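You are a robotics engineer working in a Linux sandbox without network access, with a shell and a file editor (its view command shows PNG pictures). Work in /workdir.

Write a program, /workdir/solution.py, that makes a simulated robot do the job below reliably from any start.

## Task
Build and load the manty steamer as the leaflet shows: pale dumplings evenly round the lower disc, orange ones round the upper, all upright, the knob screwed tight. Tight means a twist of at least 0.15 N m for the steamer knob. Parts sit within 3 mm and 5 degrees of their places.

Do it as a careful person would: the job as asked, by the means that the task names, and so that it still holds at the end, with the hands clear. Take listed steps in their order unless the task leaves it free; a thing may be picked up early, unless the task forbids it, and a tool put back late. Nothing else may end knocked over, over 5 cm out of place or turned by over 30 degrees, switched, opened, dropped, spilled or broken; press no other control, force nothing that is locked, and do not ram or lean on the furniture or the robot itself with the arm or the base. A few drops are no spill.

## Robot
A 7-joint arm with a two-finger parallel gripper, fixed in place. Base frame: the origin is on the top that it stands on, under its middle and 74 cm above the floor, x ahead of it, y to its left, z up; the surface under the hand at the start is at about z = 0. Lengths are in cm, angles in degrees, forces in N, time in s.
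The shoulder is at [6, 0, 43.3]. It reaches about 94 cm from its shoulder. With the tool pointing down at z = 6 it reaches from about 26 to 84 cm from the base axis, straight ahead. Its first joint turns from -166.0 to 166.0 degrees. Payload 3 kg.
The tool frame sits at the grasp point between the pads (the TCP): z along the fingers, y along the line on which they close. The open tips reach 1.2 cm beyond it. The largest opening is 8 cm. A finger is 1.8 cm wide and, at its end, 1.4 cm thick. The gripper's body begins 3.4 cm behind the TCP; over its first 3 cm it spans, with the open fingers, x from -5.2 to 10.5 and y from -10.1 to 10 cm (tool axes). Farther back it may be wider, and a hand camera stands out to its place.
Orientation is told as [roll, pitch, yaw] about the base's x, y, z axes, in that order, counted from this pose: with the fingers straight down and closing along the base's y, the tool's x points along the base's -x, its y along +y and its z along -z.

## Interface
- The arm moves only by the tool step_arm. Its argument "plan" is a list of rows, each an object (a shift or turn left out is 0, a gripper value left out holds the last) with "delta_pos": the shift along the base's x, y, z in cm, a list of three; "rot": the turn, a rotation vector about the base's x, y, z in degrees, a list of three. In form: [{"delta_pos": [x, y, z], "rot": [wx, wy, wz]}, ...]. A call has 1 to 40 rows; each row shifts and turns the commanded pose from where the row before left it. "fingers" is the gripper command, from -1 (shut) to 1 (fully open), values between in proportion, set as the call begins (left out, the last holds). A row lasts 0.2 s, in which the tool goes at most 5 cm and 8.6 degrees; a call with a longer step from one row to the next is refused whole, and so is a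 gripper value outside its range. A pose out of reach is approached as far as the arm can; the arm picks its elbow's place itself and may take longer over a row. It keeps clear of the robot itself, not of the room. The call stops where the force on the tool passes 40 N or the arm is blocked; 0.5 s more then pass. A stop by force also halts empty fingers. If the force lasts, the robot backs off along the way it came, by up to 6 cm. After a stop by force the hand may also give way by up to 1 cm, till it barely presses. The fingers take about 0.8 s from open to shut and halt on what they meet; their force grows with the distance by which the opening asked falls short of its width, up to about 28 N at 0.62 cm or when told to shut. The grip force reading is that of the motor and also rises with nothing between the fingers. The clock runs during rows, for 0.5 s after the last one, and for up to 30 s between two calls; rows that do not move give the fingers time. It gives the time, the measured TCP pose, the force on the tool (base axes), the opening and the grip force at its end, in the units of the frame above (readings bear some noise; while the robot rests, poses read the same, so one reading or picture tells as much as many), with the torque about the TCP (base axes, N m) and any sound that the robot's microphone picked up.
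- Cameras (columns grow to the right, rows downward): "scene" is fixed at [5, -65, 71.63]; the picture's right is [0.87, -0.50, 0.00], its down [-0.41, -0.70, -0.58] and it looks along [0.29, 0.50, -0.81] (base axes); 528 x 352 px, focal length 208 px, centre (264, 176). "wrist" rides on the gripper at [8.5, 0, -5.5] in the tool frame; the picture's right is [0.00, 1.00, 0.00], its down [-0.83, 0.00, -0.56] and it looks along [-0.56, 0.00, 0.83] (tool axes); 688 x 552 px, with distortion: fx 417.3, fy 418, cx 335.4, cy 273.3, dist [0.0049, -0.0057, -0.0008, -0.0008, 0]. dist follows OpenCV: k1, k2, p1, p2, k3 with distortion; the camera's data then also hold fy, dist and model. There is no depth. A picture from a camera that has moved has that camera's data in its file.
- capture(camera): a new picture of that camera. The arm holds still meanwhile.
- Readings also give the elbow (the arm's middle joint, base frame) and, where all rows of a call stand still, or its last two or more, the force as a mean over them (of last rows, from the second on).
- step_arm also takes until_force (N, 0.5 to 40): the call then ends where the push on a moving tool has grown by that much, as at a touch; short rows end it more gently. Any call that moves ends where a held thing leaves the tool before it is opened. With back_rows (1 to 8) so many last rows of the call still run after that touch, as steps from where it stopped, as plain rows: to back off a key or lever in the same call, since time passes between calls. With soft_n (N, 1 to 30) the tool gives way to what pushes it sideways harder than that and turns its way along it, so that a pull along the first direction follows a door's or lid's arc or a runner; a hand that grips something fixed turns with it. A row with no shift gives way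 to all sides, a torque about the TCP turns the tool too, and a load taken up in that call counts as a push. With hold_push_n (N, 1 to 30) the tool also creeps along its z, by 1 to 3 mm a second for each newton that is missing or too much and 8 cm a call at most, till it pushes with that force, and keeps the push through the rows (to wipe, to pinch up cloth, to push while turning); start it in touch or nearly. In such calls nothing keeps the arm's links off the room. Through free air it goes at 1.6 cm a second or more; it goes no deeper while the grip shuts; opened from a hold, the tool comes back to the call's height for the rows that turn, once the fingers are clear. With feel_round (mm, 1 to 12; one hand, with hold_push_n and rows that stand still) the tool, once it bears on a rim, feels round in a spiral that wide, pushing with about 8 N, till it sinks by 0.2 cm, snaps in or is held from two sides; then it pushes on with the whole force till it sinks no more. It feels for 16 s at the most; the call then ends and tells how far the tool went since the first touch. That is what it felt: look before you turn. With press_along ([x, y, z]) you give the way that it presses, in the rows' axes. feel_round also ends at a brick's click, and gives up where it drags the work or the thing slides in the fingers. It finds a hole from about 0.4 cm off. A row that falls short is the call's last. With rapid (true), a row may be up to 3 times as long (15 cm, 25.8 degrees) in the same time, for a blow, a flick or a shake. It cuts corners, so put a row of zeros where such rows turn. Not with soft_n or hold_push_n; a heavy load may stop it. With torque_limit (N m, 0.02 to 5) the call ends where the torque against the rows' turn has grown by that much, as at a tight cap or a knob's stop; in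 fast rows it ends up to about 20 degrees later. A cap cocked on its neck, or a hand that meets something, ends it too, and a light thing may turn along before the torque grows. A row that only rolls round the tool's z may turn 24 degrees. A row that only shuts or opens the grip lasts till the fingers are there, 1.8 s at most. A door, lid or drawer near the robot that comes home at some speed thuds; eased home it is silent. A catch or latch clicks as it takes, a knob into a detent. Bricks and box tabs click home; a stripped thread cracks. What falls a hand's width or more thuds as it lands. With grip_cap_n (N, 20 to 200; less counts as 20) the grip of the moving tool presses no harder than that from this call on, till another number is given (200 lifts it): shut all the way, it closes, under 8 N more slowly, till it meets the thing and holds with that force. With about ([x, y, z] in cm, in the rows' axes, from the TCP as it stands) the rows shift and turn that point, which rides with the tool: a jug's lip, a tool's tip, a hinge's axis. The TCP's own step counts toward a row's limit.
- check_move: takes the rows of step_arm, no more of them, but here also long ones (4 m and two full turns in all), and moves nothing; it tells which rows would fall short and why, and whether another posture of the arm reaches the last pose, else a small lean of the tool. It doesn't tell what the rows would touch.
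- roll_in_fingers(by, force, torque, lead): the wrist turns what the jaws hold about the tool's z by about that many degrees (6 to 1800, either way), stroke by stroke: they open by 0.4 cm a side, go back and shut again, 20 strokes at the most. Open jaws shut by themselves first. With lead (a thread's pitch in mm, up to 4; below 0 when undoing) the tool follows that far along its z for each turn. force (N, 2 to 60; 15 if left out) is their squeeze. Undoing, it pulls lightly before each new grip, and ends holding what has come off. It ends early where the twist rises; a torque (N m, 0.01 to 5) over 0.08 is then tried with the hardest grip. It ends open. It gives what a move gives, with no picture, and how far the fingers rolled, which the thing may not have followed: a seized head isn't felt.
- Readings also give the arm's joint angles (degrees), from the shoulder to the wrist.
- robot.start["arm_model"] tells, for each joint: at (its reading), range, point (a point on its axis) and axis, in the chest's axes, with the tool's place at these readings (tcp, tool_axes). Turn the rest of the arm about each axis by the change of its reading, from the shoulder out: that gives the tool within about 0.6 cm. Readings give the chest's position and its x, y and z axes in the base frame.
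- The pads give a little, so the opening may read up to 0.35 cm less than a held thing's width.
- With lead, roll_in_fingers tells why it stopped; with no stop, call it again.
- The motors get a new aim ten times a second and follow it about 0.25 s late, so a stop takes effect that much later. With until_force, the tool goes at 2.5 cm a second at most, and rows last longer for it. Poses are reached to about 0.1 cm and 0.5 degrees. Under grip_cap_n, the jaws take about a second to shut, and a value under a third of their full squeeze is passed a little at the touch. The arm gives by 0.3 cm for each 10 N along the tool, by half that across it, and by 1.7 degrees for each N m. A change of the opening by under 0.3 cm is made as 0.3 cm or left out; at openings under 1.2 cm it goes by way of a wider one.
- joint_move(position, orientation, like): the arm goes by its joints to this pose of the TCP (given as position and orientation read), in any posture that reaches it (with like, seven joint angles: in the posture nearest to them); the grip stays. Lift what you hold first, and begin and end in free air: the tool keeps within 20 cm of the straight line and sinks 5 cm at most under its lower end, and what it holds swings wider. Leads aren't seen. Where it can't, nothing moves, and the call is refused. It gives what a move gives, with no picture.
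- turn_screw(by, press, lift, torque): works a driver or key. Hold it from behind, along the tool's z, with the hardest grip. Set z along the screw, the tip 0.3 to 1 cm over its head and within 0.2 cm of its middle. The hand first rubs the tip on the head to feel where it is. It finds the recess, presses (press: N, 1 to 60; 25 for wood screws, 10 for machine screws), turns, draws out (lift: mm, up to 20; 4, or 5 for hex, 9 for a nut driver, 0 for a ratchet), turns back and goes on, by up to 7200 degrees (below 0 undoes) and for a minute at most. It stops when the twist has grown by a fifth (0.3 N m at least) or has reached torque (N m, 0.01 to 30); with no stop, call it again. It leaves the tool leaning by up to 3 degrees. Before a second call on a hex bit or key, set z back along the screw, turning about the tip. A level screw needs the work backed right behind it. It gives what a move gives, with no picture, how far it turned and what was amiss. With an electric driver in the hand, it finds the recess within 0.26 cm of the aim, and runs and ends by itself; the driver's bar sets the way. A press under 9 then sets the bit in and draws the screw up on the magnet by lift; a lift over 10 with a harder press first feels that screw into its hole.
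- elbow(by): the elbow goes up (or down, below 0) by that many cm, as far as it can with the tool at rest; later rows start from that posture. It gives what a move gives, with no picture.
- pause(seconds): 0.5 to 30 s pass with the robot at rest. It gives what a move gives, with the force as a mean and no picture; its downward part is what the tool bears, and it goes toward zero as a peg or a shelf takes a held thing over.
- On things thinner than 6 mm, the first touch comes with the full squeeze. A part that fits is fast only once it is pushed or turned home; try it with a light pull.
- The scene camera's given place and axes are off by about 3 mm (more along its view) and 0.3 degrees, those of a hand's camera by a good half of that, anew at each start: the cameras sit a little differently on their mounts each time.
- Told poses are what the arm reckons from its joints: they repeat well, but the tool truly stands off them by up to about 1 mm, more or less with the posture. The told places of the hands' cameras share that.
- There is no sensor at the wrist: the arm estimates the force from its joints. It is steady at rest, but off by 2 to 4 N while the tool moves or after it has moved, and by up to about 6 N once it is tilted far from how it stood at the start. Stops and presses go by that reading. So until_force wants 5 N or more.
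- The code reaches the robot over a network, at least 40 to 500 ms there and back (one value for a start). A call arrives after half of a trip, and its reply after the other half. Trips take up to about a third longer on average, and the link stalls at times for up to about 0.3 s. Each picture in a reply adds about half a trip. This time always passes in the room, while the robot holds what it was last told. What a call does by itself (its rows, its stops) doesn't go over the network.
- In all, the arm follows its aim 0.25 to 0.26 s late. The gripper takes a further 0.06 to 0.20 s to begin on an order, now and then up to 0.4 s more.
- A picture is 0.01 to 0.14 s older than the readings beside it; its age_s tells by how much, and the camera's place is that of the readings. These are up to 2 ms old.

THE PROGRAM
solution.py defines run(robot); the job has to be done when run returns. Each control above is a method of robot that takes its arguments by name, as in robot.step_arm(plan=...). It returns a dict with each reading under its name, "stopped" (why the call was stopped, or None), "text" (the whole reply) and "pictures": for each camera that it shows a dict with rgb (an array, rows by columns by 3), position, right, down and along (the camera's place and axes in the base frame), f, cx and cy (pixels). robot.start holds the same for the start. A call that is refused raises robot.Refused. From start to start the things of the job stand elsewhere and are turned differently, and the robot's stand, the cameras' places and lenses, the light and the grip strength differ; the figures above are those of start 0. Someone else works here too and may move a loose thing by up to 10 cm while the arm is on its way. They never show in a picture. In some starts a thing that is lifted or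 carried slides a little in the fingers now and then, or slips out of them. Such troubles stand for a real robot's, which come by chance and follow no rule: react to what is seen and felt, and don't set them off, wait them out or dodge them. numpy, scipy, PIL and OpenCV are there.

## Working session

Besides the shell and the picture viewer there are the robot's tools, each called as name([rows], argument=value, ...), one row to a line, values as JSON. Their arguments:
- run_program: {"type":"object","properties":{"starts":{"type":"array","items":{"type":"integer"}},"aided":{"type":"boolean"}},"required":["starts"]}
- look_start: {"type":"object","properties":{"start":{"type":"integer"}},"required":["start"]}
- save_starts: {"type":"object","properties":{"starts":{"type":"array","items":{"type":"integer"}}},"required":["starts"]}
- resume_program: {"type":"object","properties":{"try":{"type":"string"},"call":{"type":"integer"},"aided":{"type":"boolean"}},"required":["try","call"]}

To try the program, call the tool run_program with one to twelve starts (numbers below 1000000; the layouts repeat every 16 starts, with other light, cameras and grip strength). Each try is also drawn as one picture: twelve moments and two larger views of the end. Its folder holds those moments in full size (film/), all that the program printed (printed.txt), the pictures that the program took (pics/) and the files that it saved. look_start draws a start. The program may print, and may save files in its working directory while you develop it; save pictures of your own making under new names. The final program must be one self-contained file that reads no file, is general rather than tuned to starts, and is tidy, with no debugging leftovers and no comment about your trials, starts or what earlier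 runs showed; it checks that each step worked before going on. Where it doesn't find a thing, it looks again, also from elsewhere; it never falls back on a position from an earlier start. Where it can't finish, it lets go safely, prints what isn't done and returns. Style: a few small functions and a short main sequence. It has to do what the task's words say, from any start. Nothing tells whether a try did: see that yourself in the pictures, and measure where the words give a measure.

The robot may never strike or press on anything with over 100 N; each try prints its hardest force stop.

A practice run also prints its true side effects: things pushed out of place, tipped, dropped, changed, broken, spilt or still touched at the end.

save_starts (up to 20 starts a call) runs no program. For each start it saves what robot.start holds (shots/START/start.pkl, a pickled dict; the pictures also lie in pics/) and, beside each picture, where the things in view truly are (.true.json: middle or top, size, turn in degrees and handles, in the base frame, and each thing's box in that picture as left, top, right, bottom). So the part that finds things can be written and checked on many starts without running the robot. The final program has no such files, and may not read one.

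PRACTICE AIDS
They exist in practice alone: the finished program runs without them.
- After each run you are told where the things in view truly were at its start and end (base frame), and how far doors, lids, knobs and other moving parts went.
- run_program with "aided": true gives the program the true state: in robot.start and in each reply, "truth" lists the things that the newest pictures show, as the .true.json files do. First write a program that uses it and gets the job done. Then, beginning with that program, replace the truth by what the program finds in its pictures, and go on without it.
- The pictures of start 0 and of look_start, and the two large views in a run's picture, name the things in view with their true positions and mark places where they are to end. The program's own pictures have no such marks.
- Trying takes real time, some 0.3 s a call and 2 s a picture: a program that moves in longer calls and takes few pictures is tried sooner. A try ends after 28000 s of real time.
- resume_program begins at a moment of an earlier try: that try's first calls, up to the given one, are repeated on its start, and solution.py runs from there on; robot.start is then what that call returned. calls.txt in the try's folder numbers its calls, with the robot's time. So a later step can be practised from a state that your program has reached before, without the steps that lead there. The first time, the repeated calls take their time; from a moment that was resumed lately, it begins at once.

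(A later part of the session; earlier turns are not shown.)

```bash
cd /workdir && cat src/f_job.py
```

```text
# ---------------------------------------------------------------- handling

def hold_softly(arm):
    """Close on a dumpling from just outside it in two of the jaws' least steps; longer ones make them press."""
    for opening in (BRIM, BRIM + 0.5) * 3 + (BRIM,):
        arm.fingers(opening)
        if abs(arm.opening - BRIM) < 0.08:
            break
    for _ in range(2):
        before = arm.opening
        for less in (0.21, 0.27):
            arm.fingers(before - less)
            for _ in range(2):
                if arm.reply["grasp_force"] > 3.3 or arm.opening < before - 0.45:
                    arm.open(PALE.opening)
                    raise Setback("the fingers began to press")
                arm.rest()
            if arm.opening < before - 0.12:
                break


def hold_firmly(arm):
    arm.fingers(0, cap=200)
    arm.rest()


def hover_point(thing, foot, tool):
    return grip_point(thing, foot, tool) - HOVER * tool[:, 2]


def close_look(arm, route):
    """A picture of the route's thing from just before the grip."""
    thing, tool = route.thing, route.tools[0]
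    arm.open(thing.kind.opening)
    travel(arm, hover_point(thing, thing.at, tool), tool)
    return arm.look()


def pick(arm, route):
    """Grip and lift the route's thing; tells how far off its known place a close look found it."""
    thing, tool = route.thing, route.tools[0]
    change = locate(close_look(arm, route), thing)
    if span(change) > 1.0:
        raise Setback(f"the {thing.kind.name} has been moved")
    grip = grip_point(thing, thing.at, tool)
    arm.go(grip - 4 * tool[:, 2], tool)
    arm.go(grip, tool, speed=1.0, until_force=8)
    arm.settle(grip, tool)
    (hold_softly if thing.kind.soft else hold_firmly)(arm)
    arm.load, arm.trail = thing, []
    arm.go(route.tcps[0] + change, tool, speed=1.5)
    if not arm.holds():
        raise Setback(f"the {thing.kind.name} didn't come along")
    arm.go(route.tcps[1], route.tools[1])
    return change


def carry(arm, route):
    arm.go(route.tcps[2:], route.tools[2:], speed=2.0)
    if not arm.holds():
        raise Setback(f"the {route.thing.kind.name} has slipped out of the fingers")


def let_go(arm, opening):
    """Open the fingers and back off along them."""
    arm.open(opening)
    arm.load = None
    arm.go(arm.tcp - HOVER * arm.tool[:, 2], arm.tool, speed=2.0)


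def set_down(arm, goal):
    thing, tool = arm.load, arm.tool
    grip = grip_point(thing, goal, tool)
    arm.go(grip + 0.6 * UP, tool, speed=1.0)
    arm.settle(grip, tool)
    thing.at = goal
    let_go(arm, thing.kind.opening)


def clear_hand(arm):
    """After a setback: take a load back the way it came, let go and withdraw."""
    way = arm.trail[::-1]
    for _ in range(8):
        if not way or not arm.holds():
            break
        way = way[arm.follow(*map(np.array, zip(*way)), speed=1.0, until_force=10):]
        if "force" in (arm.reply["stopped"] or "") and np.linalg.norm(arm.tcp - arm.trail[0][0]) < 5:
            break
    if arm.tcp[2] < ROD_TOP + 5:
        arm.open(max(arm.opening, arm.load.kind.opening if arm.load else 5.0))
        arm.move(arm.tcp - HOVER * arm.tool[:, 2], speed=2.0)
    arm.load = None
    arm.move(high_point(arm.model, arm.tcp, arm.tool))


def in_reach(arm, route):
    """Take the empty hand to where the route begins, and ask the robot whether it can go the whole of it."""
    thing, take, put = route.thing, route.tools[0], route.tools[-1]
    hover = hover_point(thing, thing.at, take)
    try:
        travel(arm, high_point(arm.model, hover, take), take)
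    except arm.robot.Refused:
        return False
    return arm.can_go([hover, grip_point(thing, thing.at, take), *route.tcps, grip_point(thing, route.goal, put),
                       hover_point(thing, route.goal, put)], [take, take, *route.tools, put, put])


def find_route(arm, table, errands, tilts, level):
    """A route for the first of these pairs of a thing and its goal that has one; None if none has."""
    for thing, goal in errands:
        for short in (0.0, 0.4, 0.8) if tilts is ALL_TILTS else (0.0,):
            thing.short = short
            for route in islice(plan_routes(arm.model, table, thing, goal, tilts, level), 6):
                if in_reach(arm, route):
                    return route
    return None


def bring_nearer(arm, table, things):
    """Set one of these awkwardly lying things on a free part of the table; tells whether there was a way."""
    errands = [(thing, place) for thing in things for place in table.free_places(arm.model.shoulder)]
    route = find_route(arm, table, errands, ALL_TILTS, 6.0)
    if route:
        pick(arm, route)
        carry(arm, route)
        set_down(arm, route.goal)
    return bool(route)


def choose_route(arm, table, errands, tilts, level):
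    """Like find_route, but a thing is first brought nearer where there is none."""
    route = find_route(arm, table, errands, tilts, level)
    if not route and bring_nearer(arm, table, [thing for thing, _ in errands]):
        route = find_route(arm, table, errands, tilts, level)
    if not route:
        raise Setback(f"there is no way to bring the {errands[0][0].kind.name}")
    return route


# ---------------------------------------------------------------- the steps of the leaflet

def make_room(arm, table):
    """Fetch out what the steamer would box in."""
    for thing in table.loose(KNOB) + table.loose(PALE) + table.loose(ORANGE):
        if table.top.kind is STAND and boxed_in(arm.model, table, thing):
            bring_nearer(arm, table, [thing])


def sight_rod(arm, table, route):
    """Look at the steamer in the posture that will bring a part to its rod."""
    arm.open(8.0)
    travel(arm, table.rod + 22 * UP, route.tools[-1])
    locate_steamer(arm.look(), table)


def see_held_disc(arm):
    """The foot and the axis of the disc in the fingers, which has to sit as it was gripped."""
    expected = arm.tcp - DISC.grip_height * UP
    foot, axis, _ = fit_disc(arm.look(), expected) or (None, None, None)
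    if foot is None or np.linalg.norm(foot - expected) > 0.8 or span(axis) > 0.07:
        raise Setback("the disc has slid in the fingers")
    return foot, axis


def line_up_disc(arm, over):
    """Bring the held disc's foot to this place, level, by its holes."""
    for _ in range(5):
        foot, axis = see_held_disc(arm)
        if span(foot - over) < 0.07 and abs(foot[2] - over[2]) < 0.3 and span(axis) < 0.015:
            return foot
        levelled = Rotation.align_vectors(UP, axis)[0].as_matrix()
        arm.settle(over + levelled @ (arm.tcp - foot), levelled @ arm.tool)
    raise Setback("the disc won't line up with the rod")


def lower_on_rod(arm, depth):
    """Go down by this much from just over the rod; where the bore catches on its end, feel for the way."""
    top = arm.tcp[2]
    for _ in range(6):
        before = arm.tcp[2]
        arm.move(np.r_[arm.tcp[:2], top - depth], speed=min(0.5, depth / 6), until_force=8)
        if arm.tcp[2] < top - depth + 0.3 or not arm.holds():
            return
        if arm.tcp[2] > max(before - 0.15, top - 0.9):
            arm.note(arm.robot.step_arm(plan=[{}] * 3, hold_push_n=8, feel_round=3, press_along=[0, 0, -1]))
    raise Setback(f"the {arm.load.kind.name} won't go down the rod")


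def mount_disc(arm, table, seat):
    """Thread a disc on the rod and down to this seat, unless one is there."""
    if table.top.at[2] > seat - 0.1:
        return
    tilts = (52, 56) if seat == SEATS[0] else (-20, -10, 0, 10, 20, 30, 40, 50)
    food = np.mean([thing.at for thing in table.all(PALE if seat == SEATS[0] else ORANGE)], 0)
    discs = sorted(table.loose(DISC), key=lambda disc: span(disc.at - food))
    route = choose_route(arm, table, [(disc, table.rod + seat * UP) for disc in discs], tilts, OVER_ROD)
    sight_rod(arm, table, route)
    pick(arm, route)
    see_held_disc(arm)
    carry(arm, route)
    foot = line_up_disc(arm, table.rod + (ROD_TOP + 0.6) * UP)
    lower_on_rod(arm, foot[2] - seat)
    route.thing.at = table.rod + seat * UP
    table.close_stack()
    let_go(arm, DISC.opening)
    locate_steamer(arm.look(), table)


def ring_errands(arm, table, kind):
    """Each dumpling that is out of place with each slot that is free for it, the handiest pair first."""
    shoulder, dumplings = arm.model.shoulder, table.all(kind)
    slots = table.top.at + polar(RING, table.phase + 72 * np.arange(5), DISC_FLOOR)
    misses = np.array([span(slots - thing.at) for thing in dumplings])
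    stray = sorted(np.flatnonzero(misses.min(1) > SLACK), key=lambda i: span(dumplings[i].at - shoulder))
    empty = sorted(np.flatnonzero(misses.min(0) > SLACK), key=lambda j: -span(slots[j] - shoulder))
    pairs = [((misses[i, j] > 3, abs(a - b), abs(span(dumplings[i].at - shoulder) - 50)), dumplings[i], slots[j])
             for a, i in enumerate(stray) for b, j in enumerate(empty) if np.delete(misses[:, j], i).min() > 5.3]
    return [dumplings[i] for i in stray], [pair[1:] for pair in sorted(pairs, key=lambda pair: pair[0])]


def load_disc(arm, table, kind):
    """Set dumplings on the top disc till a look from above shows each of the kind in a slot."""
    for _ in range(3 * kind.count):
        if not table.loose(kind):
            return
        view = view_from_above(arm, table.rod, table.top.at[2] + 16)
        locate_steamer(view, table)
        for thing in filter(table.on_steamer, table.all(kind)):
            locate(view, thing)
        stray, errands = ring_errands(arm, table, kind)
        if not stray:
            return
        route = find_route(arm, table, errands, ALL_TILTS, max(6.0, table.top.at[2] + 2.5))
        if route is None:
            if bring_nearer(arm, table, stray):
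                continue
            raise Setback(f"there is no way to bring a {kind.name}")
        change = pick(arm, route)
        goal = route.goal + change / 2 * table.on_steamer(route.thing)  # its middle lies between the two sightings
        carry(arm, route)
        seen = fit_disc(arm.look(), table.top.at)
        set_down(arm, goal + (seen[0] - table.top.at if seen else 0) * np.array([1, 1, 0]))
    raise Setback(f"the {kind.name}s won't stay in their places")


def inspect_knob(arm, table, knob):
    """Find from close by how the knob lies, and on what."""
    view = close_look(arm, choose_route(arm, table, [(knob, knob.at)], ALL_TILTS, 6.0))
    fits = [(*fit_outline(view, pose, np.r_[knob.at[:2], level], 2.5), pose)
            for level in {0.0, BOARD_TOP, knob.at[2]} for pose in KNOB_POSES]
    knob.at, score, knob.kind = max(fits, key=lambda fit: fit[1] + 0.1 * (fit[0][2] == knob.at[2]))
    if score < 0.6:
        raise Setback("the knob is not where it was")


def right_knob(arm, table):
    """A knob that has fallen and tipped over is set on its foot again, if need be by way of a free place."""
    knob = table.all(KNOB)[0]
    if knob.fixed:
        return
    for _ in range(7):
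        inspect_knob(arm, table, knob)
        if knob.kind is KNOB:
            return
        knob.nod = RIGHTING
        righted = bring_nearer(arm, table, [knob])
        knob.nod = 0.0
        if not righted and not bring_nearer(arm, table, [knob]):
            break
    raise Setback("the knob can't be set upright")


def mount_knob(arm, table):
    """Set the knob on the end of the rod, down to where its thread begins."""
    knob = table.all(KNOB)[0]
    if knob.fixed:
        return
    route = choose_route(arm, table, [(knob, table.rod + ROD_TOP * UP)], (0,), OVER_ROD)
    sight_rod(arm, table, route)
    pick(arm, route)
    carry(arm, route)
    expected = arm.tcp - KNOB.grip_height * UP
    foot, score = fit_outline(arm.look(), KNOB, expected, 1.0)
    if score < 0.36 or span(foot - expected) > 0.3:
        raise Setback("the knob has slid in the fingers")
    arm.settle(grip_point(knob, table.rod + (ROD_TOP + 0.5) * UP, arm.tool), route.tools[-1])
    lower_on_rod(arm, 0.5 + KNOB_SLIDE)
    knob.at = table.rod + SEATS[2] * UP
    table.close_stack()
    let_go(arm, KNOB.opening)


def screw_stroke(arm, grip, tool):
    """Give the knob one stroke from this pose, and a hard turn more if it resists; tells whether it did."""
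    arm.open(KNOB.opening)
    arm.go(grip, tool)
    arm.settle(grip, tool)
    stopped = arm.note(arm.robot.roll_in_fingers(by=STROKE, force=20, torque=TWIST, lead=PITCH))
    if stopped and "twist" not in stopped or span(arm.tcp - grip) > 0.5:
        raise Setback(stopped or "the hand has drawn the steamer aside")
    if stopped:
        hold_firmly(arm)
        arm.go(arm.tcp, turn(-18 * UP) @ arm.tool)
    return bool(stopped)


def screw_round(arm, table):
    """Sight the knob anew and give it some strokes; tells whether it has resisted two of them in a row."""
    knob = table.all(KNOB)[0]
    tool = attitude(bearing(knob.at - arm.model.shoulder), 0)
    arm.open(KNOB.opening)
    travel(arm, hover_point(knob, knob.at, tool), tool)
    view = arm.look()
    locate_steamer(view, table)
    at, score = fit_outline(view, KNOB, knob.at + 0.3 * UP, 1.0)
    if score < 0.4 or span(at - knob.at) > 0.8:
        knob.fixed = False
        raise Setback("the knob isn't on the rod")
    grip, resisted = grip_point(knob, knob.at, tool) + 0.2 * UP, 0
    arm.go(grip, tool, speed=1.0, until_force=8)
    for _ in range(8):
        resisted = resisted + 1 if screw_stroke(arm, grip, turn(0.6 * STROKE * UP) @ tool) else 0
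        if resisted == 2:
            break
    let_go(arm, KNOB.opening)
    return resisted == 2


def tighten_knob(arm, table):
    if not any(screw_round(arm, table) for _ in range(5)):
        raise Setback("the knob doesn't get tight")


ATTEMPTS = 20
STEPS = [("room to work", make_room), ("lower disc", mount_disc, SEATS[0]), ("pale dumplings", load_disc, PALE),
         ("upper disc", mount_disc, SEATS[1]), ("orange dumplings", load_disc, ORANGE),
         ("knob upright", right_knob), ("knob on the rod", mount_knob), ("knob tight", tighten_knob)]


def run(robot):
    """Go through the steps; after a setback, look everything over again and go on with what is left."""
    arm, table, undone = Arm(robot), Table(), STEPS
    while table.setbacks < ATTEMPTS:
        try:
            take_stock(arm, table)
            for number, (_, step, *details) in enumerate(STEPS):
                undone = STEPS[number:]
                step(arm, table, *details)
            rise(arm)
            print("The steamer is built and loaded, and its knob is tight.")
            return
        except (Setback, robot.Refused, ValueError) as setback:
            print(f"Setback: {setback}")
            table.setbacks += 1
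            clear_hand(arm)
    print("Not done:", ", ".join(name for name, *_ in undone))
```

```bash
cd /workdir && cat src/b_vision.py src/d_plan.py
```

```text
# ---------------------------------------------------------------- seeing

class View:
    """A picture of the wrist camera, freed of distortion, and the pose that it was taken from."""

    def __init__(self, picture, tcp, tool, opening, mount):
        self.picture, self.tool = picture, tool
        self.lens = np.array([[picture["f"], 0, picture["cx"]], [0, picture.get("fy", picture["f"]), picture["cy"]],
                              [0, 0, 1.0]])
        rgb = cv2.undistort(np.float32(picture["rgb"]), self.lens, np.array(picture.get("dist", np.zeros(5))))
        red, green, blue = cv2.split(np.log(cv2.GaussianBlur(rgb, (0, 0), 0.8) + 8))
        self.colour = cv2.merge([green, red - green, green - blue])
        self.correct(mount)
        hidden = np.zeros(green.shape, np.uint8)
        for finger in np.split(tcp + finger_points(opening) @ tool.T, 2):
            cv2.fillConvexPoly(hidden, cv2.convexHull(np.int32(self.project(finger))), 1)
        hidden = cv2.dilate(hidden, np.ones((25, 25), np.uint8))
        hidden[:3] = hidden[-3:] = hidden[:, :3] = hidden[:, -3:] = 1
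        self.colour[hidden > 0] = np.nan

    def correct(self, mount):
        """Allow for the camera's shift and turn on its mount (six numbers, in tool axes)."""
        self.origin = self.picture["position"] + self.tool @ mount[:3]
        self.axes = np.array([self.picture[k] for k in ("right", "down", "along")]) @ turn(self.tool @ mount[3:]).T

    def project(self, points):
        image = (points - self.origin) @ (self.lens @ self.axes).T
        return image[..., :2] / np.maximum(image[..., 2:], 1e-3)

    def on_plane(self, pixels, point, normal=UP):
        rays = np.c_[pixels, np.ones(len(pixels))] @ np.linalg.inv(self.lens @ self.axes).T
        return self.origin + rays * ((point - self.origin) @ normal / (rays @ normal))[:, None]

    def sample(self, pixels):
        """The colours at a table of pixels; NaN outside the picture and on the fingers."""
        return cv2.remap(self.colour, np.float32(np.clip(pixels, -9, 9999)), None, cv2.INTER_LINEAR,
                         borderValue=(np.nan,) * 3)

    def from_above(self, middle, reach, cell):
        """A level square of points round this middle, and the colours that they show in."""
        points = level_grid(middle, reach, cell)
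        return points, self.sample(self.project(points))


def colour_gap(first, second):
    return np.linalg.norm((first - second) * [1, 3, 2], axis=-1)


def outline(view, kind, at):
    """Points of the kind's outline, from its foot, and their outward directions in the picture."""
    if kind.lean:
        return tipped_outline(view, kind, at)
    points = circles(kind.profile, 3)
    outward = polar(1.0, np.arange(0, 360, 6))[:, :2]
    return points[np.argmax(view.project(at + points) @ outward.T, 0)], outward


def tipped_outline(view, kind, at):
    """A tipped knob shows corners, so its points are spread evenly; the hollow of its neck is left out."""
    upright = circles(kind.profile, 3)
    points = (upright - KNOB_WAIST * UP) @ turn(polar(kind.lean, kind.toward + 90)).T
    points -= points[:, 2].min() * UP
    pixels, outward = view.project(at + points), polar(1.0, np.arange(0, 361, 6))[:, :2]
    corners = np.argmax(pixels @ outward.T, 0)
    even = spread(np.c_[pixels[corners], points[corners], outward, upright[corners, 2]], 80)
    even = even[np.abs(even[:, 7] - 1) > 0.85]
    return even[:, 2:5], even[:, 5:7]


def edge_score(view, kind, feet):
    """How well the outline is borne out, up to 1, at each of some places close together."""
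    points, outward = outline(view, kind, feet.mean(0))
    pixels = view.project(feet[:, None] + points)
    across, along = (colour_gap(view.sample(pixels - step), view.sample(pixels + step)) ** 2
                     for step in (2 * outward, 2 * outward[:, ::-1] * [1, -1]))
    seen = np.isfinite(across + along).sum(1)
    return np.nansum((across - along) / (across + along + 0.01), 1) / np.maximum(seen, 0.7 * len(points))


def snap_to_edges(view, kind, at):
    """Shift a place by a few pixels so that the outline lies on the picture's edges."""
    points, outward = outline(view, kind, at)
    pixels, offsets = view.project(at + points), np.arange(-6, 6.1, 0.5)
    colours = view.sample(pixels[:, None] + offsets[:, None] * outward[:, None])
    gap = np.nan_to_num(colour_gap(colours[:, :-4], colours[:, 4:]))
    weight = np.clip(gap.max(1) / 0.15, 0, 1) * np.isfinite(colours).all((1, 2))
    edges = pixels + offsets[2:-2][gap.argmax(1), None] * outward

    def misfit(shift):
        return weight * ((view.project(at + [*shift, 0] + points) - edges) * outward).sum(1)
    return at + [*least_squares(misfit, np.zeros(2), loss="soft_l1").x, 0]


def fit_outline(view, kind, near, reach):
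    """The best place for the kind within reach of a guess at the same height, and its score."""
    for width, step in ((reach, 0.12), (0.45, 0.05)):
        feet = level_grid(near, width, step).reshape(-1, 3)
        near = feet[edge_score(view, kind, feet).argmax()]
    at = snap_to_edges(view, kind, near)
    return at, edge_score(view, kind, at[None])[0] - 0.05 * bool(kind.lean)  # in doubt, a thing is upright


def round_spots(view, kind, level):
    """Rough places all over the picture where something as wide as the kind stands on this level."""
    (radius, height), cell = max(kind.profile), 0.25
    grid, colours = view.from_above(np.r_[view.origin[:2], level + height], 70, cell)
    flat = cv2.GaussianBlur(colours @ np.float32(kind.contrast), (0, 0), 1)
    slope = np.nan_to_num(np.stack(np.gradient(flat)))
    slope /= np.sqrt((slope ** 2).sum(0) + 0.03 ** 2)
    size = int(radius / cell) + 3
    offset = np.mgrid[-size:size + 1, -size:size + 1]
    distance = np.maximum(np.hypot(*offset), 1)
    ring = np.exp(-(distance - radius / cell) ** 2)
    votes = -sum(cv2.filter2D(s, -1, o / distance * ring / ring.sum()) for s, o in zip(slope, offset))
    peaks = (votes > 0.45) & (votes == cv2.dilate(votes, np.ones((9, 9), np.uint8)))
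    return grid[peaks] - height * UP


def holes(view, floor, reach):
    """The pixels of dark spots as large as a disc's holes, on a level floor within reach of this point."""
    cell = 0.05
    points, colours = view.from_above(floor, reach, cell)
    shade = np.nan_to_num(colours[..., 0], nan=0.0)
    dark = cv2.morphologyEx(shade, cv2.MORPH_BLACKHAT, cv2.getStructuringElement(cv2.MORPH_ELLIPSE, (19, 19)))
    _, _, stats, middles = cv2.connectedComponentsWithStats(np.uint8((dark > 0.5) | (shade == 0)))
    width, height, area = stats[:, 2:].T
    middles = middles[(area > 25) & (area < 170) & (area > 0.55 * width * height)]
    return view.project(points[0, 0] + cell * np.c_[middles, np.zeros(len(middles))])


def ring_misfit(view, pixels, floor, normal=UP):
    """How far each spot lies from the nearest ring of holes of a disc whose floor has this middle."""
    radii = np.linalg.norm(view.on_plane(pixels, floor, normal) - floor, axis=1)
    return radii - HOLE_RINGS[np.abs(radii[:, None] - HOLE_RINGS).argmin(1)]


def fit_disc(view, near, reach=1.5):
    """A disc's foot, its axis and the pixels of its holes, from a guess of the foot; None if it isn't there."""
    floor = near + DISC_FLOOR * UP
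    pixels = holes(view, floor, reach + 10)
    spots = view.on_plane(pixels, floor)
    for width, step in ((reach, 0.25), (0.3, 0.1)):
        floors = level_grid(floor, width, step).reshape(-1, 3)
        off = np.abs(span(spots - floors[:, None])[..., None] - HOLE_RINGS).min(-1)
        floor = floors[np.exp(-(off / 0.25) ** 2).sum(1).argmax()]
    if (span(spots - floor) < 9.5).sum() < 25:
        return None

    def pose(x):
        return floor + x[:3], turn([*x[3:], 0]) @ UP
    x = np.zeros(5)
    for slack in (0.15, 0.03):
        x = least_squares(lambda x: ring_misfit(view, pixels, *pose(x)), x, loss="arctan", f_scale=slack).x
    floor, axis = pose(x)
    good = np.abs(ring_misfit(view, pixels, floor, axis)) < 0.04
    on_disc = np.linalg.norm(view.on_plane(pixels, floor, axis) - floor, axis=1) < 9.4
    if good.sum() < max(25, 0.5 * on_disc.sum()) or np.linalg.norm(x[:3]) > 2.5:
        return None
    return floor - DISC_FLOOR * axis, axis, pixels[good]


def in_sight(view, kind, at):
    """Whether nearly all of a thing's outline would show in the picture."""
    points, _ = outline(view, kind, at)
    return np.isfinite(view.sample(view.project(at + points)[None])[0, :, 0]).mean() > 0.85


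def has_colours(view, kind, at):
    inside = view.sample(view.project(at + circles(kind.profile, 15) * [0.6, 0.6, 1])[None])[0]
    lowest, highest = kind.colours
    return ((inside > lowest) & (inside < highest)).all(1).mean() > 0.55


def agreed_fit(views, kind, near):
    """How well the nearest views bear out a thing of the kind at about this place, and that thing."""
    nearest = sorted((view for view in views if in_sight(view, kind, near)), key=lambda view: span(view.origin - near))
    fits = sorted((fit_outline(view, kind, near, 1.2) for view in nearest[:3]), key=lambda fit: -fit[1])[:2]
    return sum(score for _, score in fits) / (len(fits) + 0.05), Thing(kind, fits[0][0] if fits else near)


def sightings(views, kind, levels, ground):
    """The things of the kind that the views agree on, the surest first, each after its score.

    They are sought on these levels, and ground(views, spot) tells what one would really stand on.
    """
    found, poses = [], KNOB_POSES if kind is KNOB else [kind]
    for view, spot in [(view, spot) for view in views for level in levels for spot in round_spots(view, kind, level)]:
        level = ground(views, spot)
        spot = np.r_[view.on_plane(view.project(spot[None]), level * UP)[0, :2], level]
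        if span(spot) > REACH or any(span(spot - thing.at) < 1.0 for _, thing in found):
            continue
        at, score = fit_outline(view, kind, spot, 1.5)
        likely = score > (0.4 if kind is KNOB else 0.55) and in_sight(view, kind, at)
        if likely and has_colours(view, kind, at) and ground(views, at) == level:
            found.append(max((agreed_fit(views, pose, at) for pose in poses), key=lambda fit: fit[0]))
    return sorted(found, key=lambda sighting: -sighting[0])


# ---------------------------------------------------------------- finding a way

def box_points(low, high):
    """Points on a box's faces."""
    ticks = [np.linspace(a, b, int((b - a) / 1.4) + 2) for a, b in zip(low, high)]
    points = np.stack(np.meshgrid(*ticks), -1).reshape(-1, 3)
    return points[((points == low) | (points == high)).any(1)]


HAND = np.vstack([  # in tool axes: the palm, the box on its back, the camera, its stalk and the flange
    box_points((-2.05, -10.1, -9.8), (2.05, 10.1, -3.4)),
    box_points((-5.2, -1.6, -8.2), (-3.0, 1.6, -4.8)),
    box_points((-1.2, -1.3, -2.35), (1.2, 1.3, 0.0)) @ turn([0, -34, 0]).T + [8.25, 0, -5.65],
    np.linspace((3.0, 0, -8.5), (7.0, 0, -7.0), 4),
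    polar(4.4, np.arange(0, 360, 20), -10.7)])
WRIST = np.array([[0, 0, -14.5, 4.6], [0, 0, -20, 4.6], [0, 0, -25, 4.6], [-4.4, -4.4, -13.4, 2.9]])  # balls
PLATE = np.array([[-18.7, -12.7, 7.3], [14.2, 21.2, 9.7]])  # that the arm stands on
COLUMN = np.array([[6.0, 0.0, 8.5, 50.0], [-1.0, 0.0, 10.0, 24.0]])  # the arm's foot: x, y, radius and top
CELLS = np.dstack([*np.mgrid[-70:130, -130:130], np.zeros((200, 260))])  # of the table's maps
CAMERA = np.array([8.5, 0, -5.5])  # in tool axes
ALL_TILTS = -50, -42, -35, -28, -20, -10, 0, 10, 20, 30, 37, 44, 51
HOVER = 7.0  # how far before a grip the hand stops to look
HIGH = 32.0  # from this height up the hand is clear of everything on the table
GATE = 14.0  # a low load goes round the rod at this distance


def look_up(chart, points):
    cell = np.clip(np.int32(points - CELLS[0, 0] + 0.5), 0, np.subtract(CELLS.shape, 1))
    return chart[cell[..., 0], cell[..., 1]]


class Table:
    """What is known of the table and the things on it."""

    def __init__(self):
        self.things = []
        self.phase = 0.0  # the bearing of the rings' first slot
        self.setbacks = 0
        self.room = None  # how far each cell is from anything tall
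        self.top_room = None  # how far it is from the end of the bare top

    def all(self, kind):
        return [thing for thing in self.things if thing.kind.name == kind.name]

    def loose(self, kind):
        return [thing for thing in self.all(kind) if not thing.fixed]

    @property
    def rod(self):
        return self.all(STAND)[0].at

    @property
    def top(self):
        """The highest disc on the rod, or else the stand."""
        return max(self.all(STAND) + [disc for disc in self.all(DISC) if disc.fixed], key=lambda thing: thing.at[2])

    def on_steamer(self, thing):
        return thing.kind is STAND or span(thing.at - self.rod) < 10 and thing.at[2] > SEATS[0] - 0.1

    def close_stack(self):
        """A part has gone on the rod: all that is on the steamer by now stays as it is."""
        for thing in self.things:
            thing.fixed = self.on_steamer(thing)

    def ground(self, views, spot):
        """The height of what a small thing at this spot stands on: a disc, a board or the red table."""
        under = [disc.at[2] + DISC_FLOOR for disc in self.all(DISC) if span(spot - disc.at) < 9.5]
        ring = spot * [1, 1, 0] + circles([(3.3, BOARD_TOP)], 10)
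        red = np.array([view.sample(view.project(ring[None])) for view in views]) @ [0, 1, -1]
        return max(under) if under else 0.0 if (red > 0.35).sum() > (red < 0.35).sum() else BOARD_TOP

    def room_among_things(self, things):
        return np.min([span(CELLS - thing.at) - thing.kind.radius for thing in things], 0)

    def make_maps(self, views):
        """What is no part and hides the red table or floor in every view is tall; the top lies among the parts."""
        colours = np.array([view.sample(view.project(CELLS)) for view in views])
        open_view = [cv2.morphologyEx(np.uint8(red), cv2.MORPH_OPEN, np.ones((5, 5))) for red in colours[..., 1] > 0.22]
        tall = (np.isfinite(colours[..., 1]).sum(0) > 1) & ~np.any(open_view, 0)
        tall &= (CELLS[..., 0] > PLATE[1, 0] + 1) | (np.abs(CELLS[..., 1]) > 32)
        tall &= self.room_among_things(self.things) > 3
        self.room = np.minimum(distance_transform_edt(~binary_opening(tall, np.ones((7, 7)))), 99)
        outlines = np.vstack([thing.at + circles(thing.kind.profile, 30) for thing in self.things])
        among = Delaunay(outlines[:, :2]).find_simplex(CELLS[..., :2]) >= 0
        bare = (colours @ [0, 1, -1] > 0.35).any(0) | (self.room_among_things(self.all(DISC)) < 1)
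        self.top_room = distance_transform_edt(bare & among)

    def free_places(self, shoulder):
        """A few places on the bare top that are easy to work at, the best first."""
        room = np.minimum(self.top_room + 2, self.room_among_things(self.things))
        merit = np.minimum(room, 10) + np.minimum(span(CELLS - self.rod), 26) / 2
        merit = np.where(room > 6, merit - np.abs(span(CELLS - shoulder) - 50) / 5, -np.inf)
        for _ in range(3):
            if np.isfinite(merit.max()):
                place = CELLS.reshape(-1, 3)[merit.argmax()]
                merit[span(CELLS - place) < 12] = -np.inf
                yield place

    def distance(self, points, without=None):
        """From each point to the nearest obstacle but the table top."""
        nearest = look_up(self.room, points) - 1.0
        beyond = np.maximum(PLATE[0] - points, points - PLATE[1])
        nearest = np.minimum(nearest, np.linalg.norm(np.maximum(beyond, 0), axis=-1))
        tubes = [(*thing.at[:2], inner, outer, thing.at[2] + height) for thing in self.things
                 for inner, outer, height in thing.kind.solids if thing is not without or inner]
        for x, y, inner, outer, top in tubes:
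            low = points[..., 2] < top + 4
            radius, z = span(points[low] - [x, y, 0]), points[low][:, 2]
            aside = np.maximum(np.maximum(radius - outer, inner - radius), 0)
            nearest[low] = np.minimum(nearest[low], np.hypot(aside, np.maximum(z - top, 0)))
        return nearest

    def clearance(self, model, q, opening, thing, floor=0.0):
        """The least room round the fingers, hand and forearm in each posture, not counting the thing."""
        joints, axes, tool = model.forward(q)

        def placed(points):
            return joints[:, 7:] + points @ tool.swapaxes(1, 2)
        elbow, wrist = joints[:, 3:4], joints[:, 4:5]
        body = np.concatenate([placed(HAND), placed(WRIST[:, :3]), wrist + axes[:, 5:6] * [[-4], [4]],
                               wrist + (elbow - wrist) * [[0.2], [0.4]]], 1)
        radii = np.r_[np.zeros(len(HAND)), WRIST[:, 3], [6.0] * 4]
        floor = np.where(look_up(self.top_room, body) > 2, floor, max(floor, BOARD_TOP))
        room = np.minimum(self.distance(body, thing), body[..., 2] - floor)
        for x, y, radius, top in COLUMN:
            room = np.minimum(room, np.maximum(span(body - [x, y, 0]) - radius, body[..., 2] - top))
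        fingers = self.distance(placed(finger_points(opening)), thing) + 0.3
        camera = span(placed(CAMERA[None]) - model.shoulder) - 11.5  # the robot keeps it well off itself
        return np.hstack([room - radii, fingers, camera]).min(1)


@dataclass
class Route:
    """A way to take a thing and bring it over its goal, as poses of the hand."""
    thing: Thing
    goal: np.ndarray
    tcps: np.ndarray
    tools: np.ndarray


def grip_point(thing, foot, tool):
    """Where the TCP holds a thing: as low as the fingertips allow."""
    tips = 1.2 * np.abs(tool[..., 2, 2]) + 0.9 * np.abs(tool[..., 2, 0])
    return foot + np.maximum(thing.kind.grip_height, tips + 0.3)[..., None] * UP - thing.short * tool[..., 2]


def high_point(model, tcp, tool):
    """A place high over this one where the arm is at ease with the tool held that way."""
    wrist = tcp - 20 * tool[..., 2] - model.shoulder
    outward = np.clip(span(wrist), 40, 58) - span(wrist)
    return tcp * [1, 1, 0] + polar(outward, bearing(wrist), HIGH)


def carry_way(start, goal, rod, level):
    """Places of a load's foot, from over the start to over the goal; a goal beside the rod is met from outside."""
    corners = [start, goal]
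    if 1 < span(goal - rod) < GATE and span(goal - start) > 3:
        first, radius = bearing(start - rod), GATE if level < goal[2] + 4.5 else RING + 1
        corners[1:1] = rod + polar(radius, first + np.linspace(0, wrap(bearing(goal - rod) - first), 9))
    return spread(corners, 21) * [1, 1, 0] + level * UP


def strain(model, q, reached, clearance):
    """A cost for postures that are cramped or near a joint's limit; infinite for those that won't do."""
    cost = 6 * np.maximum(2.0 - clearance, 0) ** 2 + (np.maximum(16 - model.margin(q), 0) / 5) ** 2
    cost += (np.maximum(42 - q[:, 3], 0) / 5) ** 2 + (q[:, 2] / 60) ** 2
    return np.where(reached & (clearance > 0.45), cost, np.inf)


def rate_grips(model, table, thing, foot, tools):
    """The postures that hold the thing with its foot at this place, and their costs."""
    q, reached = model.posture(grip_point(thing, foot, tools), tools)
    clearance = np.zeros(len(q))
    clearance[reached] = table.clearance(model, q[reached], thing.kind.opening, thing, foot[2])
    return q, strain(model, q, reached, clearance)


def rate_way(model, table, thing, q, tcps, tools):
    """Track some ways, each from its posture: the last postures and the worst cost on each way."""
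    worst = np.zeros(len(q))
    for tcp, tool in zip(tcps.swapaxes(0, 1), tools.swapaxes(0, 1)):
        q, reached = model.solve(tcp, tool, q, 6)
        worst = np.maximum(worst, strain(model, q, reached, table.clearance(model, q, thing.kind.opening, thing)))
    return q, worst


def rate_exit(model, table, thing, q, foot, tools):
    """Rate the way between a grip and the high pose."""
    grips = grip_point(thing, foot, tools)
    hovers = grips - HOVER * tools[:, :, 2]
    way = np.concatenate([np.linspace(grips, hovers, 4)[1:], np.linspace(hovers, high_point(model, hovers, tools), 6)])
    return rate_way(model, table, thing, q, way.swapaxes(0, 1), np.repeat(tools[:, None], len(way), 1))[1]


def boxed_in(model, table, thing):
    """Whether the hand could no longer get at a thing once the steamer beside it is built up to its turn."""
    later = copy(table)
    seats = SEATS[:1 if thing.kind is PALE else 2]
    later.things = table.all(STAND) + [Thing(DISC, table.rod + seat * UP) for seat in seats]
    tools = attitude(*(a.ravel() for a in np.meshgrid(np.arange(0, 360, 7.5), ALL_TILTS)))
    q, cost = rate_grips(model, later, thing, thing.at, tools)
    best = np.argsort(cost)[:20]
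    return np.isinf(cost[best] + rate_exit(model, later, thing, q[best], thing.at, tools[best])).all()


def load_way(thing, goal, rod, level, tool, spin, nod):
    """The poses of the hand from the lift of a thing to the level over its goal; it spins and nods on the way."""
    lift = thing.at - 2.5 * tool[:, 2] + UP  # back along the tool, from under what overhangs
    feet = np.vstack([lift, carry_way(lift, goal, rod, level)])
    done = np.clip(np.linspace(-0.05, 1.15, len(feet)), 0, 1)[:, None]
    tools = turn(done * spin * UP) @ tool @ turn(done * [0, nod, 0])
    return grip_point(thing, feet, tools), tools


def nods_rightly(thing, heading, tilt):
    """For each pair of a grip to take a thing and one to put it: whether it tips the thing as is wanted."""
    nod = tilt - tilt[:, None]
    if not thing.nod or thing.kind.lean == 180:
        return np.abs(np.abs(nod) - thing.nod) <= thing.nod / 15
    along = np.cos(np.radians(heading - thing.kind.toward))[:, None]
    return (np.abs(along) > 0.99) & (np.abs(nod + thing.nod * along) <= thing.nod / 15)


def plan_routes(model, table, thing, goal, tilts, level):
    """Routes that bring a thing's foot to the goal, over at least this level, the easiest first."""
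    heading, tilt = (a.ravel() for a in np.meshgrid(np.arange(0, 360, 7.5), tilts))
    tools = attitude(heading, tilt)
    q_take, cost_take = rate_grips(model, table, thing, thing.at, tools)
    cost_take += table.setbacks * (1 + np.cos(np.radians(heading + 137 * table.setbacks)))  # try from another side
    q_put, cost_put = rate_grips(model, table, thing, goal, tools)
    cost = cost_take[:, None] + cost_put + (np.abs(tilt) / 15)[:, None] + np.abs(q_take[:, None] - q_put).sum(-1) / 100
    cost[~nods_rightly(thing, heading, tilt)] = np.inf
    order = np.argsort(cost, axis=None)[:np.isfinite(cost).sum()]
    for batch, extra in [(order[:30], 0), (order[:30], 5), (order[30:330:5], 0), (order[:600:10], 10)]:
        if not len(batch):
            continue
        take, put = np.unravel_index(batch, cost.shape)
        by_joints = (q_put[put] - q_take[take]) @ [1, 0, 1, 0, 0, 0, -1]
        spins = by_joints + wrap(heading[put] - heading[take] - by_joints)
        tcps, held = map(np.array, zip(*[load_way(thing, goal, table.rod, level + extra, *turns)
                                         for turns in zip(tools[take], spins, tilt[put] - tilt[take])]))
        way_in = rate_exit(model, table, thing, q_take[take], thing.at, tools[take])
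        q, carrying = rate_way(model, table, thing, q_take[take], tcps, held)
        descent = grip_point(thing, goal + [2 * UP, 0 * UP], held[:, -2:])
        q, lowering = rate_way(model, table, thing, q, descent, held[:, -2:])
        way_out = rate_exit(model, table, thing, q, goal, tools[put])
        total = cost[take, put] + way_in + np.maximum(carrying, lowering) + way_out
        for i in np.argsort(total)[:np.isfinite(total).sum()][:9:4]:
            yield Route(thing, goal, tcps[i], held[i])
```

```bash
cd /workdir && cat src/e_find.py src/z_dev.py; cat ed.py sm.py mk.sh mont.py; diff <(cat src/[a-y]_*.py) <(cat src_051/[a-y]_*.py)
```

```text
# ---------------------------------------------------------------- taking stock

def rise(arm):
    """Bring the hand up to where it is clear of everything; from the shoulder if the wrist runs out of play."""
    if arm.tcp[2] < HIGH - 1:
        arm.move(high_point(arm.model, arm.tcp, arm.tool))
    if arm.tcp[2] < HIGH - 1:
        points, _, tools = arm.model.forward(arm.q - np.outer(np.arange(2, 60, 2), np.eye(7)[1]))
        count = np.argmax(points[:, 7, 2] > HIGH) + 1
        arm.go(points[:count, 7], tools[:count])


def travel(arm, tcp, tool):
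    """Bring the empty hand to a pose, from above."""
    rise(arm)
    high = tcp if tcp[2] >= HIGH else high_point(arm.model, tcp, tool)
    arm.swing(high, tool)
    if tcp[2] < HIGH:
        arm.go(tcp, tool)


def locate(view, thing, reach=1.5):
    """Bring a thing's place up to date from a close picture; tells how far it has changed."""
    if thing.kind is DISC:
        at, axis, _ = fit_disc(view, thing.at, reach) or (None, None, None)
        seen = at is not None and abs(at[2] - thing.at[2]) < 0.6 and span(axis) < 0.07
    else:
        at, score = fit_outline(view, thing.kind, thing.at, reach)
        seen = score > (0.3 if span(at - thing.at) < 0.3 else 0.45)
    if not seen:
        raise Setback(f"the {thing.kind.name} is not where it was")
    change = (at - thing.at) * [1, 1, 0]
    thing.at = thing.at + change
    return change


def locate_steamer(view, table, reach=1.5):
    """Like locate, for the steamer with all that is on it."""
    others = [thing for thing in table.things if table.on_steamer(thing) and thing is not table.top]
    change = locate(view, table.top, reach)
    for thing in others:
        thing.at = thing.at + change


def view_from_above(arm, at, height):
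    """A picture straight down on a place."""
    tool = attitude(bearing(at - arm.model.shoulder), 34)
    arm.open(8.0)
    travel(arm, at * [1, 1, 0] + height * UP - tool @ CAMERA * [1, 1, 0], tool)
    return arm.look()


def overview(arm, turned):
    """Pictures of the whole table from high up."""
    views = []
    arm.open(8.0)
    for radius, tilt, azimuths in ((34, 30, range(-72, 73, 36)), (52, 8, range(66, -67, -22))):
        for azimuth in np.add(azimuths, turned):
            travel(arm, arm.model.shoulder * [1, 1, 0] + polar(radius, azimuth, 44), attitude(azimuth, tilt))
            views.append(arm.look())
    return views


def find_loose_parts(views, table):
    """Seek anew all that has no fixed place yet; tells the kinds of which some are missing."""
    table.things = [thing for thing in table.things if thing.fixed]
    for kind in KINDS:
        if len(table.all(kind)) == kind.count:
            continue
        if kind in (STAND, DISC):
            found = sightings(views, kind, [0.0], lambda views, spot: 0.0)
        else:
            floors = [disc.at[2] + DISC_FLOOR for disc in table.all(DISC) if disc is table.top]
            found = sightings(views, kind, [BOARD_TOP] + floors, table.ground)
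        for score, new in found:
            taken = any(np.linalg.norm(new.at - thing.at) < (10 if kind is DISC else 4) for thing in table.things)
            if score > 0.6 and not taken and len(table.all(kind)) < kind.count:
                table.things.append(new)
    return [kind.name for kind in KINDS if len(table.all(kind)) < kind.count]


def survey(arm, table):
    """Find all the parts; tells the pictures that it took."""
    views = []
    if any(thing.fixed for thing in table.things):
        views.append(view_from_above(arm, table.rod, 28))
        locate_steamer(views[0], table, reach=11)
    for turned in (0, 11, -11):
        views += overview(arm, turned)
        missing = find_loose_parts(views, table)
        if not missing:
            return views
    raise Setback(f"a {missing[0]} is nowhere to be seen")


def calibrate(arm, table):
    """Find how the camera sits on its mount, from a disc's holes seen from several sides."""
    disc = min(table.all(DISC), key=lambda disc: abs(span(disc.at - arm.model.shoulder) - 45))
    heading, views = bearing(disc.at - arm.model.shoulder), []
    for spin, tilt in ((120, 0), (30, 0), (-60, 0), (0, 45)):
        travel(arm, disc.at + 16 * UP, attitude(heading + spin, tilt))
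        views.append(arm.look())
    fits = [fit_disc(view, disc.at) for view in views]
    if not all(fits):
        raise Setback("the disc is not where it was")

    def misfit(x):
        for view in views:
            view.correct(x[:6])
        floor = disc.at + [*x[6:], DISC_FLOOR]
        return np.concatenate([ring_misfit(view, fit[2], floor) for view, fit in zip(views, fits)] + [0.15 * x[:6]])
    best = least_squares(misfit, np.zeros(8), loss="soft_l1", f_scale=0.03)
    if np.std(best.fun) > 0.06:
        raise Setback("the pictures of the disc don't agree")
    arm.mount = best.x[:6]


def take_stock(arm, table):
    """Find the parts; the first time, also calibrate the camera and map the table."""
    views = survey(arm, table)
    if table.room is None:
        calibrate(arm, table)
        for view in views:
            view.correct(arm.mount)
        if find_loose_parts(views, table):
            views = survey(arm, table)
        table.make_maps(views)
        table.phase = bearing(table.rod - arm.model.shoulder)




# ---------------------------------------------------------------- DEV
import pickle, traceback
np.set_printoptions(precision=2, suppress=True, linewidth=200)
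NAMES = {STAND: 'steamer stand', DISC: 'steamer disc', PALE: 'meat dumpling', ORANGE: 'pumpkin dumpling', KNOB: 'steamer knob'}
DEV = dict(truth=[], calls=0, pics=0, views=[], surveys=0)
def log(*a): print(f"[{DEV['calls']}/{DEV['pics']}]", *[round(float(x), 3) if isinstance(x, (float, np.floating)) else x for x in a])
def desc(r): return f"t{np.degrees(np.arcsin(r.tools[0][2,0])):.0f}{'>%.0f' % np.degrees(np.arcsin(r.tools[-1][2,0])) if r.thing.nod else ''} h{wrap(bearing(r.tools[0][:,1])-90):.0f}>{wrap(bearing(r.tools[-1][:,1])-90):.0f} l{r.tcps[-1][2]:.0f} c{r.cost:.0f}"
def log_held(arm, view):
    foot = arm.tcp - grip_point(arm.load, np.zeros(3), arm.tool); t = truth(arm.load.kind, arm.tcp)
    at, score = fit_outline(view, arm.load.kind, foot, 1.0)
    log('     held', at - foot, score, None if t is None else t - [*foot, 0, 0])
def truth(kind, near):
    T = [t for t in DEV['truth'] if t['name'] == {k.name: n for k, n in NAMES.items()}[kind.name]]
    if not T: return None
    t = min(T, key=lambda t: span(np.array(t['centre']) - near))
    return np.array([*t['centre'][:2], t['foot_top_z'][0], t['tilt'], t['yaw']])
def log_seen(view, thing, at, score):
    t = truth(thing.kind, thing.at)
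    log('  seen', thing.kind.name, score, at, 'err', None if t is None or at is None else at - t[:3], None if t is None else t[3:])
def cheat(thing):
    t = truth(thing.kind, thing.at)
    if t is not None and np.linalg.norm(t[:3] - thing.at) < .6 and t[3] < 5:
        log('CHEAT'); return t[:3]
SKIP = ('clock','position','orientation','contact_force','moment','gripper_width','grasp_force','joint angles','elbow','chest position','chest axes')
def extra(d): return [l for l in d['text'].split('\n') if l.split(':')[0] not in SKIP and not l.startswith(('joints allow', 'mean force', 'stopped', 'stops so far'))]
def show(arm, tag):
    d = arm.reply
    log('  ', tag, 'F', d['contact_force'], 'M', d['moment'], 'w', d['gripper_width'], 'g', d['grasp_force'], np.int32(d['joint angles']))
class Spy:
    def __init__(s, r): s.r = r; s.start = r.start; s.Refused = r.Refused
    def __getattr__(s, n):
        def f(**k):
            d = getattr(s.r, n)(**k); DEV['calls'] += 1
            if n == 'capture':
                DEV['pics'] += 1; DEV['truth'] = d.get('truth') or []
            elif n == 'check_move':
                if 'every' not in d['text']: log('      >', d['text'][:150])
            elif d.get('stopped') or extra(d): log('      >', n, d.get('stopped'), extra(d), d['position'] if 'left' in str(d.get('stopped')) else '')
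            if n == 'capture':
                for t in DEV['truth']:
                    if t['name'] in NAMES.values() and t['tilt'] > 8 and (key := (t['name'], round(t['tilt'] / 20))) not in DEV:
                        DEV[key] = 1; log('TILTED', t['name'], t['centre'], t['tilt'])
            return d
        return f
_look = Arm.look
def look(s):
    v = _look(s); DEV['views'].append(dict(n=DEV['pics'], tcp=s.tcp, tool=s.tool, opening=s.opening, mount=s.mount, truth=DEV['truth'], pic={k: x for k, x in v.picture.items() if k != 'rgb'})); return v
Arm.look = look
_run = run
def run(robot):
    try: _run(Spy(robot))
    except Exception: log('EXC', traceback.format_exc()[-900:])
    pickle.dump(DEV['views'], open('views.pkl', 'wb'))
    print('\n' * 3000)
def sub(f, a, b, n=1):
    s=open(f).read(); assert s.count(a)>=1, (f,a); assert n==0 or s.count(a)==n, (f,a,s.count(a)); open(f,'w').write(s.replace(a,b))
def between(f, a, b, new):
    s=open(f).read(); i=s.index(a); j=s.index(b,i); open(f,'w').write(s[:i]+new+s[j:])
A='src/a_head.py'; B='src/b_vision.py'; C='src/c_arm.py'; D='src/d_plan.py'; E='src/e_find.py'; F='src/f_job.py'; Z='src/z_dev.py'
import sys,glob,re
for d in sorted(glob.glob(f'runs/{sys.argv[1]}_start*'), key=lambda d:int(d.split('start')[1])):
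    L=[l for l in open(d+'/printed.txt').read().split('\n') if l.strip()]
    print('==',d[5:],L[-1][:60], re.findall(r'^\[(\d+/\d+)\]',"\n".join(L),re.M)[-1])
    for k in ('pale','orange'):
        r=[l for l in L if 'RING '+k in l]
        if r: print('   ',k,len(r),r[-1].split('dumpling')[1])
    for l in L:
        if re.search('TILTED|limit at|SETBACK|EXC|no route|NOT IN|felt|Error|heard',l): print('   ',l[:150])
        m=re.search(r'knob held \[.*\] ([\d.]+) ',l)
        if m and float(m.group(1))<.55: print('   ',l[:130])
        m=re.search(r'  held \[.*\] [\d.]+ \[(.*)\]',l)
        if m:
            v=[float(x) for x in m.group(1).split()]
            if max(map(abs,v[:3]))>.3 or v[3]>4: print('   ',l[:130])
        m=re.search(r'seen .* ([\d.]+) \[',l)
        if m and float(m.group(1))<.46: print('   ',l[:130])
    print('    hard',[re.findall(r'-?\d+(?=\.0)',l)[1:] for l in L if ' hard ' in l])
cat src/[a-y]_*.py > solution.py
import glob,re,sys
from PIL import Image, ImageDraw
d='runs/'+sys.argv[1]
fs=sorted(glob.glob(d+'/pics/*_wrist.png'), key=lambda f:int(re.findall(r'(\d+)_wrist',f)[0]))
caps=[int(l.split()[0]) for l in open(d+'/calls.txt') if 'capture' in l]
m=dict(zip(caps,fs[1:])); sel=list(map(int,sys.argv[2:]))
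im=Image.new('RGB',(4*430,345*((len(sel)+3)//4)))
for i,c in enumerate(sel):
    p=Image.open(m[c]).resize((430,345)); ImageDraw.Draw(p).text((5,5),str(c),fill=(255,255,0)); im.paste(p,(i%4*430,i//4*345))
im.save('/tmp/a.png')
3,4d2
< The parts are found in pictures of the wrist camera, and each is sighted again from close by before it is gripped.
< A step that fails its check raises Setback; the hand then withdraws and the table is looked over anew.
409d406
<         """Take in a reply's readings; tells why the call was stopped, if it was."""
422,423c419
<         halts = np.linspace(0, marks[-1], int(marks[-1] / 24) + 2)  # one call each, eased in and out
<         for begin, end in zip(halts, halts[1:]):
---
>         for begin, end in zip(*[np.linspace(0, marks[-1], int(marks[-1] / 24) + 2)[k:] for k in (0, 1)]):
429,430c425
<         twists = (turns * Rotation.from_matrix(self.tool.T)).magnitude()
<         behind = np.argmin(np.linalg.norm(way - self.tcp, axis=1) + 5 * twists)
---
>         behind = (np.linalg.norm(way - self.tcp, axis=1) + 5 * (turns * Rotation.from_matrix(self.tool.T)).magnitude()).argmin()
477c472,474
<             return np.mean([self.rest()["grasp_force"] for _ in range(6)]) > 0.22
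---
>             grip = np.mean([self.rest()["grasp_force"] for _ in range(6)])
>             log('     holds', grip, self.opening)
>             return grip > 0.22
510a508
> ATTEMPTS = 20
565c563
<         """What is no part and hides the red table or floor in every view is tall; the top lies among the parts."""
---
>         """What hides the reddish table or floor in every view, and is no part, is tall; the top lies among the parts."""
567c565
<         open_view = [cv2.morphologyEx(np.uint8(red), cv2.MORPH_OPEN, np.ones((5, 5))) for red in colours[..., 1] > 0.22]
---
>         open_view = [cv2.morphologyEx(np.uint8(red > 0.22), cv2.MORPH_OPEN, np.ones((5, 5))) for red in colours[..., 1]]
627a626
>     cost: float
738,740c737
<             yield Route(thing, goal, tcps[i], held[i])
< 
< 
---
>             yield Route(thing, goal, tcps[i], held[i], total[i])
766a764
>         log_seen(view, thing, at, float(seen))
769a768
>         log_seen(view, thing, at, score)
778d776
<     """Like locate, for the steamer with all that is on it."""
805d802
<     """Seek anew all that has no fixed place yet; tells the kinds of which some are missing."""
814a812
>         log('found', kind.name, [(round(float(s), 2), *t.at.round(1).tolist(), t.kind.lean, t.kind.toward) for s, t in found][:kind.count + 2] if DEV['surveys'] else [round(float(s), 2) for s, a in found])
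818a817
>     DEV['surveys'] += 1
852a852
>     log('calib', best.x, np.std(best.fun))
878a879
>     jaw = [arm.opening]
883a885
>                 jaw.append((arm.opening, arm.reply['grasp_force']))
885a888
>                     log('     JAW EVENT', *jaw)
889a893
>     log('     jaw', *jaw)
981,982c985
<         for short in (0.0, 0.4, 0.8) if tilts is ALL_TILTS else (0.0,):
<             thing.short = short
---
>         for thing.short in (0.0, 0.4, 0.8)[:3 if tilts is ALL_TILTS else 1]:
984a988
>                     log('route', thing.kind.name, thing.at, goal, desc(route), thing.short)
985a990,991
>                 log('NOT IN REACH', thing.kind.name, thing.at, goal, desc(route), thing.short)
>         log('no route', thing.kind.name, thing.at, goal)
1029a1036
>     log('in hand', None if foot is None else foot - expected, axis, truth(DISC, expected))
1051a1059
>         show(arm, f'down {arm.tcp[2] - top + depth:.2f}')
1055a1064
>             show(arm, f'felt {arm.tcp[2] - top + depth:.2f}')
1060d1068
<     """Thread a disc on the rod and down to this seat, unless one is there."""
1083a1092
>     log('RING', kind.name, misses.min(1), [span(truth(kind, t.at)[:3] - slots + table.top.at - truth(DISC, table.top.at)[:3]).min().round(2).item() for t in dumplings if t.at[2] > 2 and truth(kind, t.at) is not None and truth(DISC, table.top.at) is not None])
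1092d1100
<     """Set dumplings on the top disc till a look from above shows each of the kind in a slot."""
1111c1119,1121
<         seen = fit_disc(arm.look(), table.top.at)
---
>         view = arm.look()
>         log_held(arm, view)
>         seen = fit_disc(view, table.top.at)
1121a1132
>     log('INSPECT', [(p.lean, p.toward, a[2].item(), round(float(s), 2)) for a, s, p in sorted(fits, key=lambda f: -f[1])[:4]], knob.at, truth(KNOB, knob.at))
1128,1131c1139
<     knob = table.all(KNOB)[0]
<     if knob.fixed:
<         return
<     for _ in range(7):
---
>     for knob in table.loose(KNOB) * 7:
1140c1148,1149
<     raise Setback("the knob can't be set upright")
---
>     if table.loose(KNOB):
>         raise Setback("the knob can't be set upright")
1144d1152
<     """Set the knob on the end of the rod, down to where its thread begins."""
1153a1162
>     log('     knob held', foot - expected, score, truth(KNOB, expected))
1168a1178
>     log('     stroke', arm.tcp - grip, np.round(arm.q), stopped)
1173a1184
>         arm.look(); log('     hard', [(t['name'][8:], t['yaw']) for t in DEV['truth'] if t['name'][8:] in ('knob', 'disc')])
1185a1197
>     log('KNOB', at - knob.at, score, truth(KNOB, knob.at))
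1204d1215
< ATTEMPTS = 20
1211d1221
<     """Go through the steps; after a setback, look everything over again and go on with what is left."""
1213c1223
<     while table.setbacks < ATTEMPTS:
---
>     for table.setbacks in range(ATTEMPTS):
1222c1232
<         except (Setback, robot.Refused, ValueError) as setback:
---
>         except (Setback, robot.Refused) as setback:
1224c1234
<             table.setbacks += 1
---
>             log('SETBACK', setback)
1226a1237,1238
> 
> 
```

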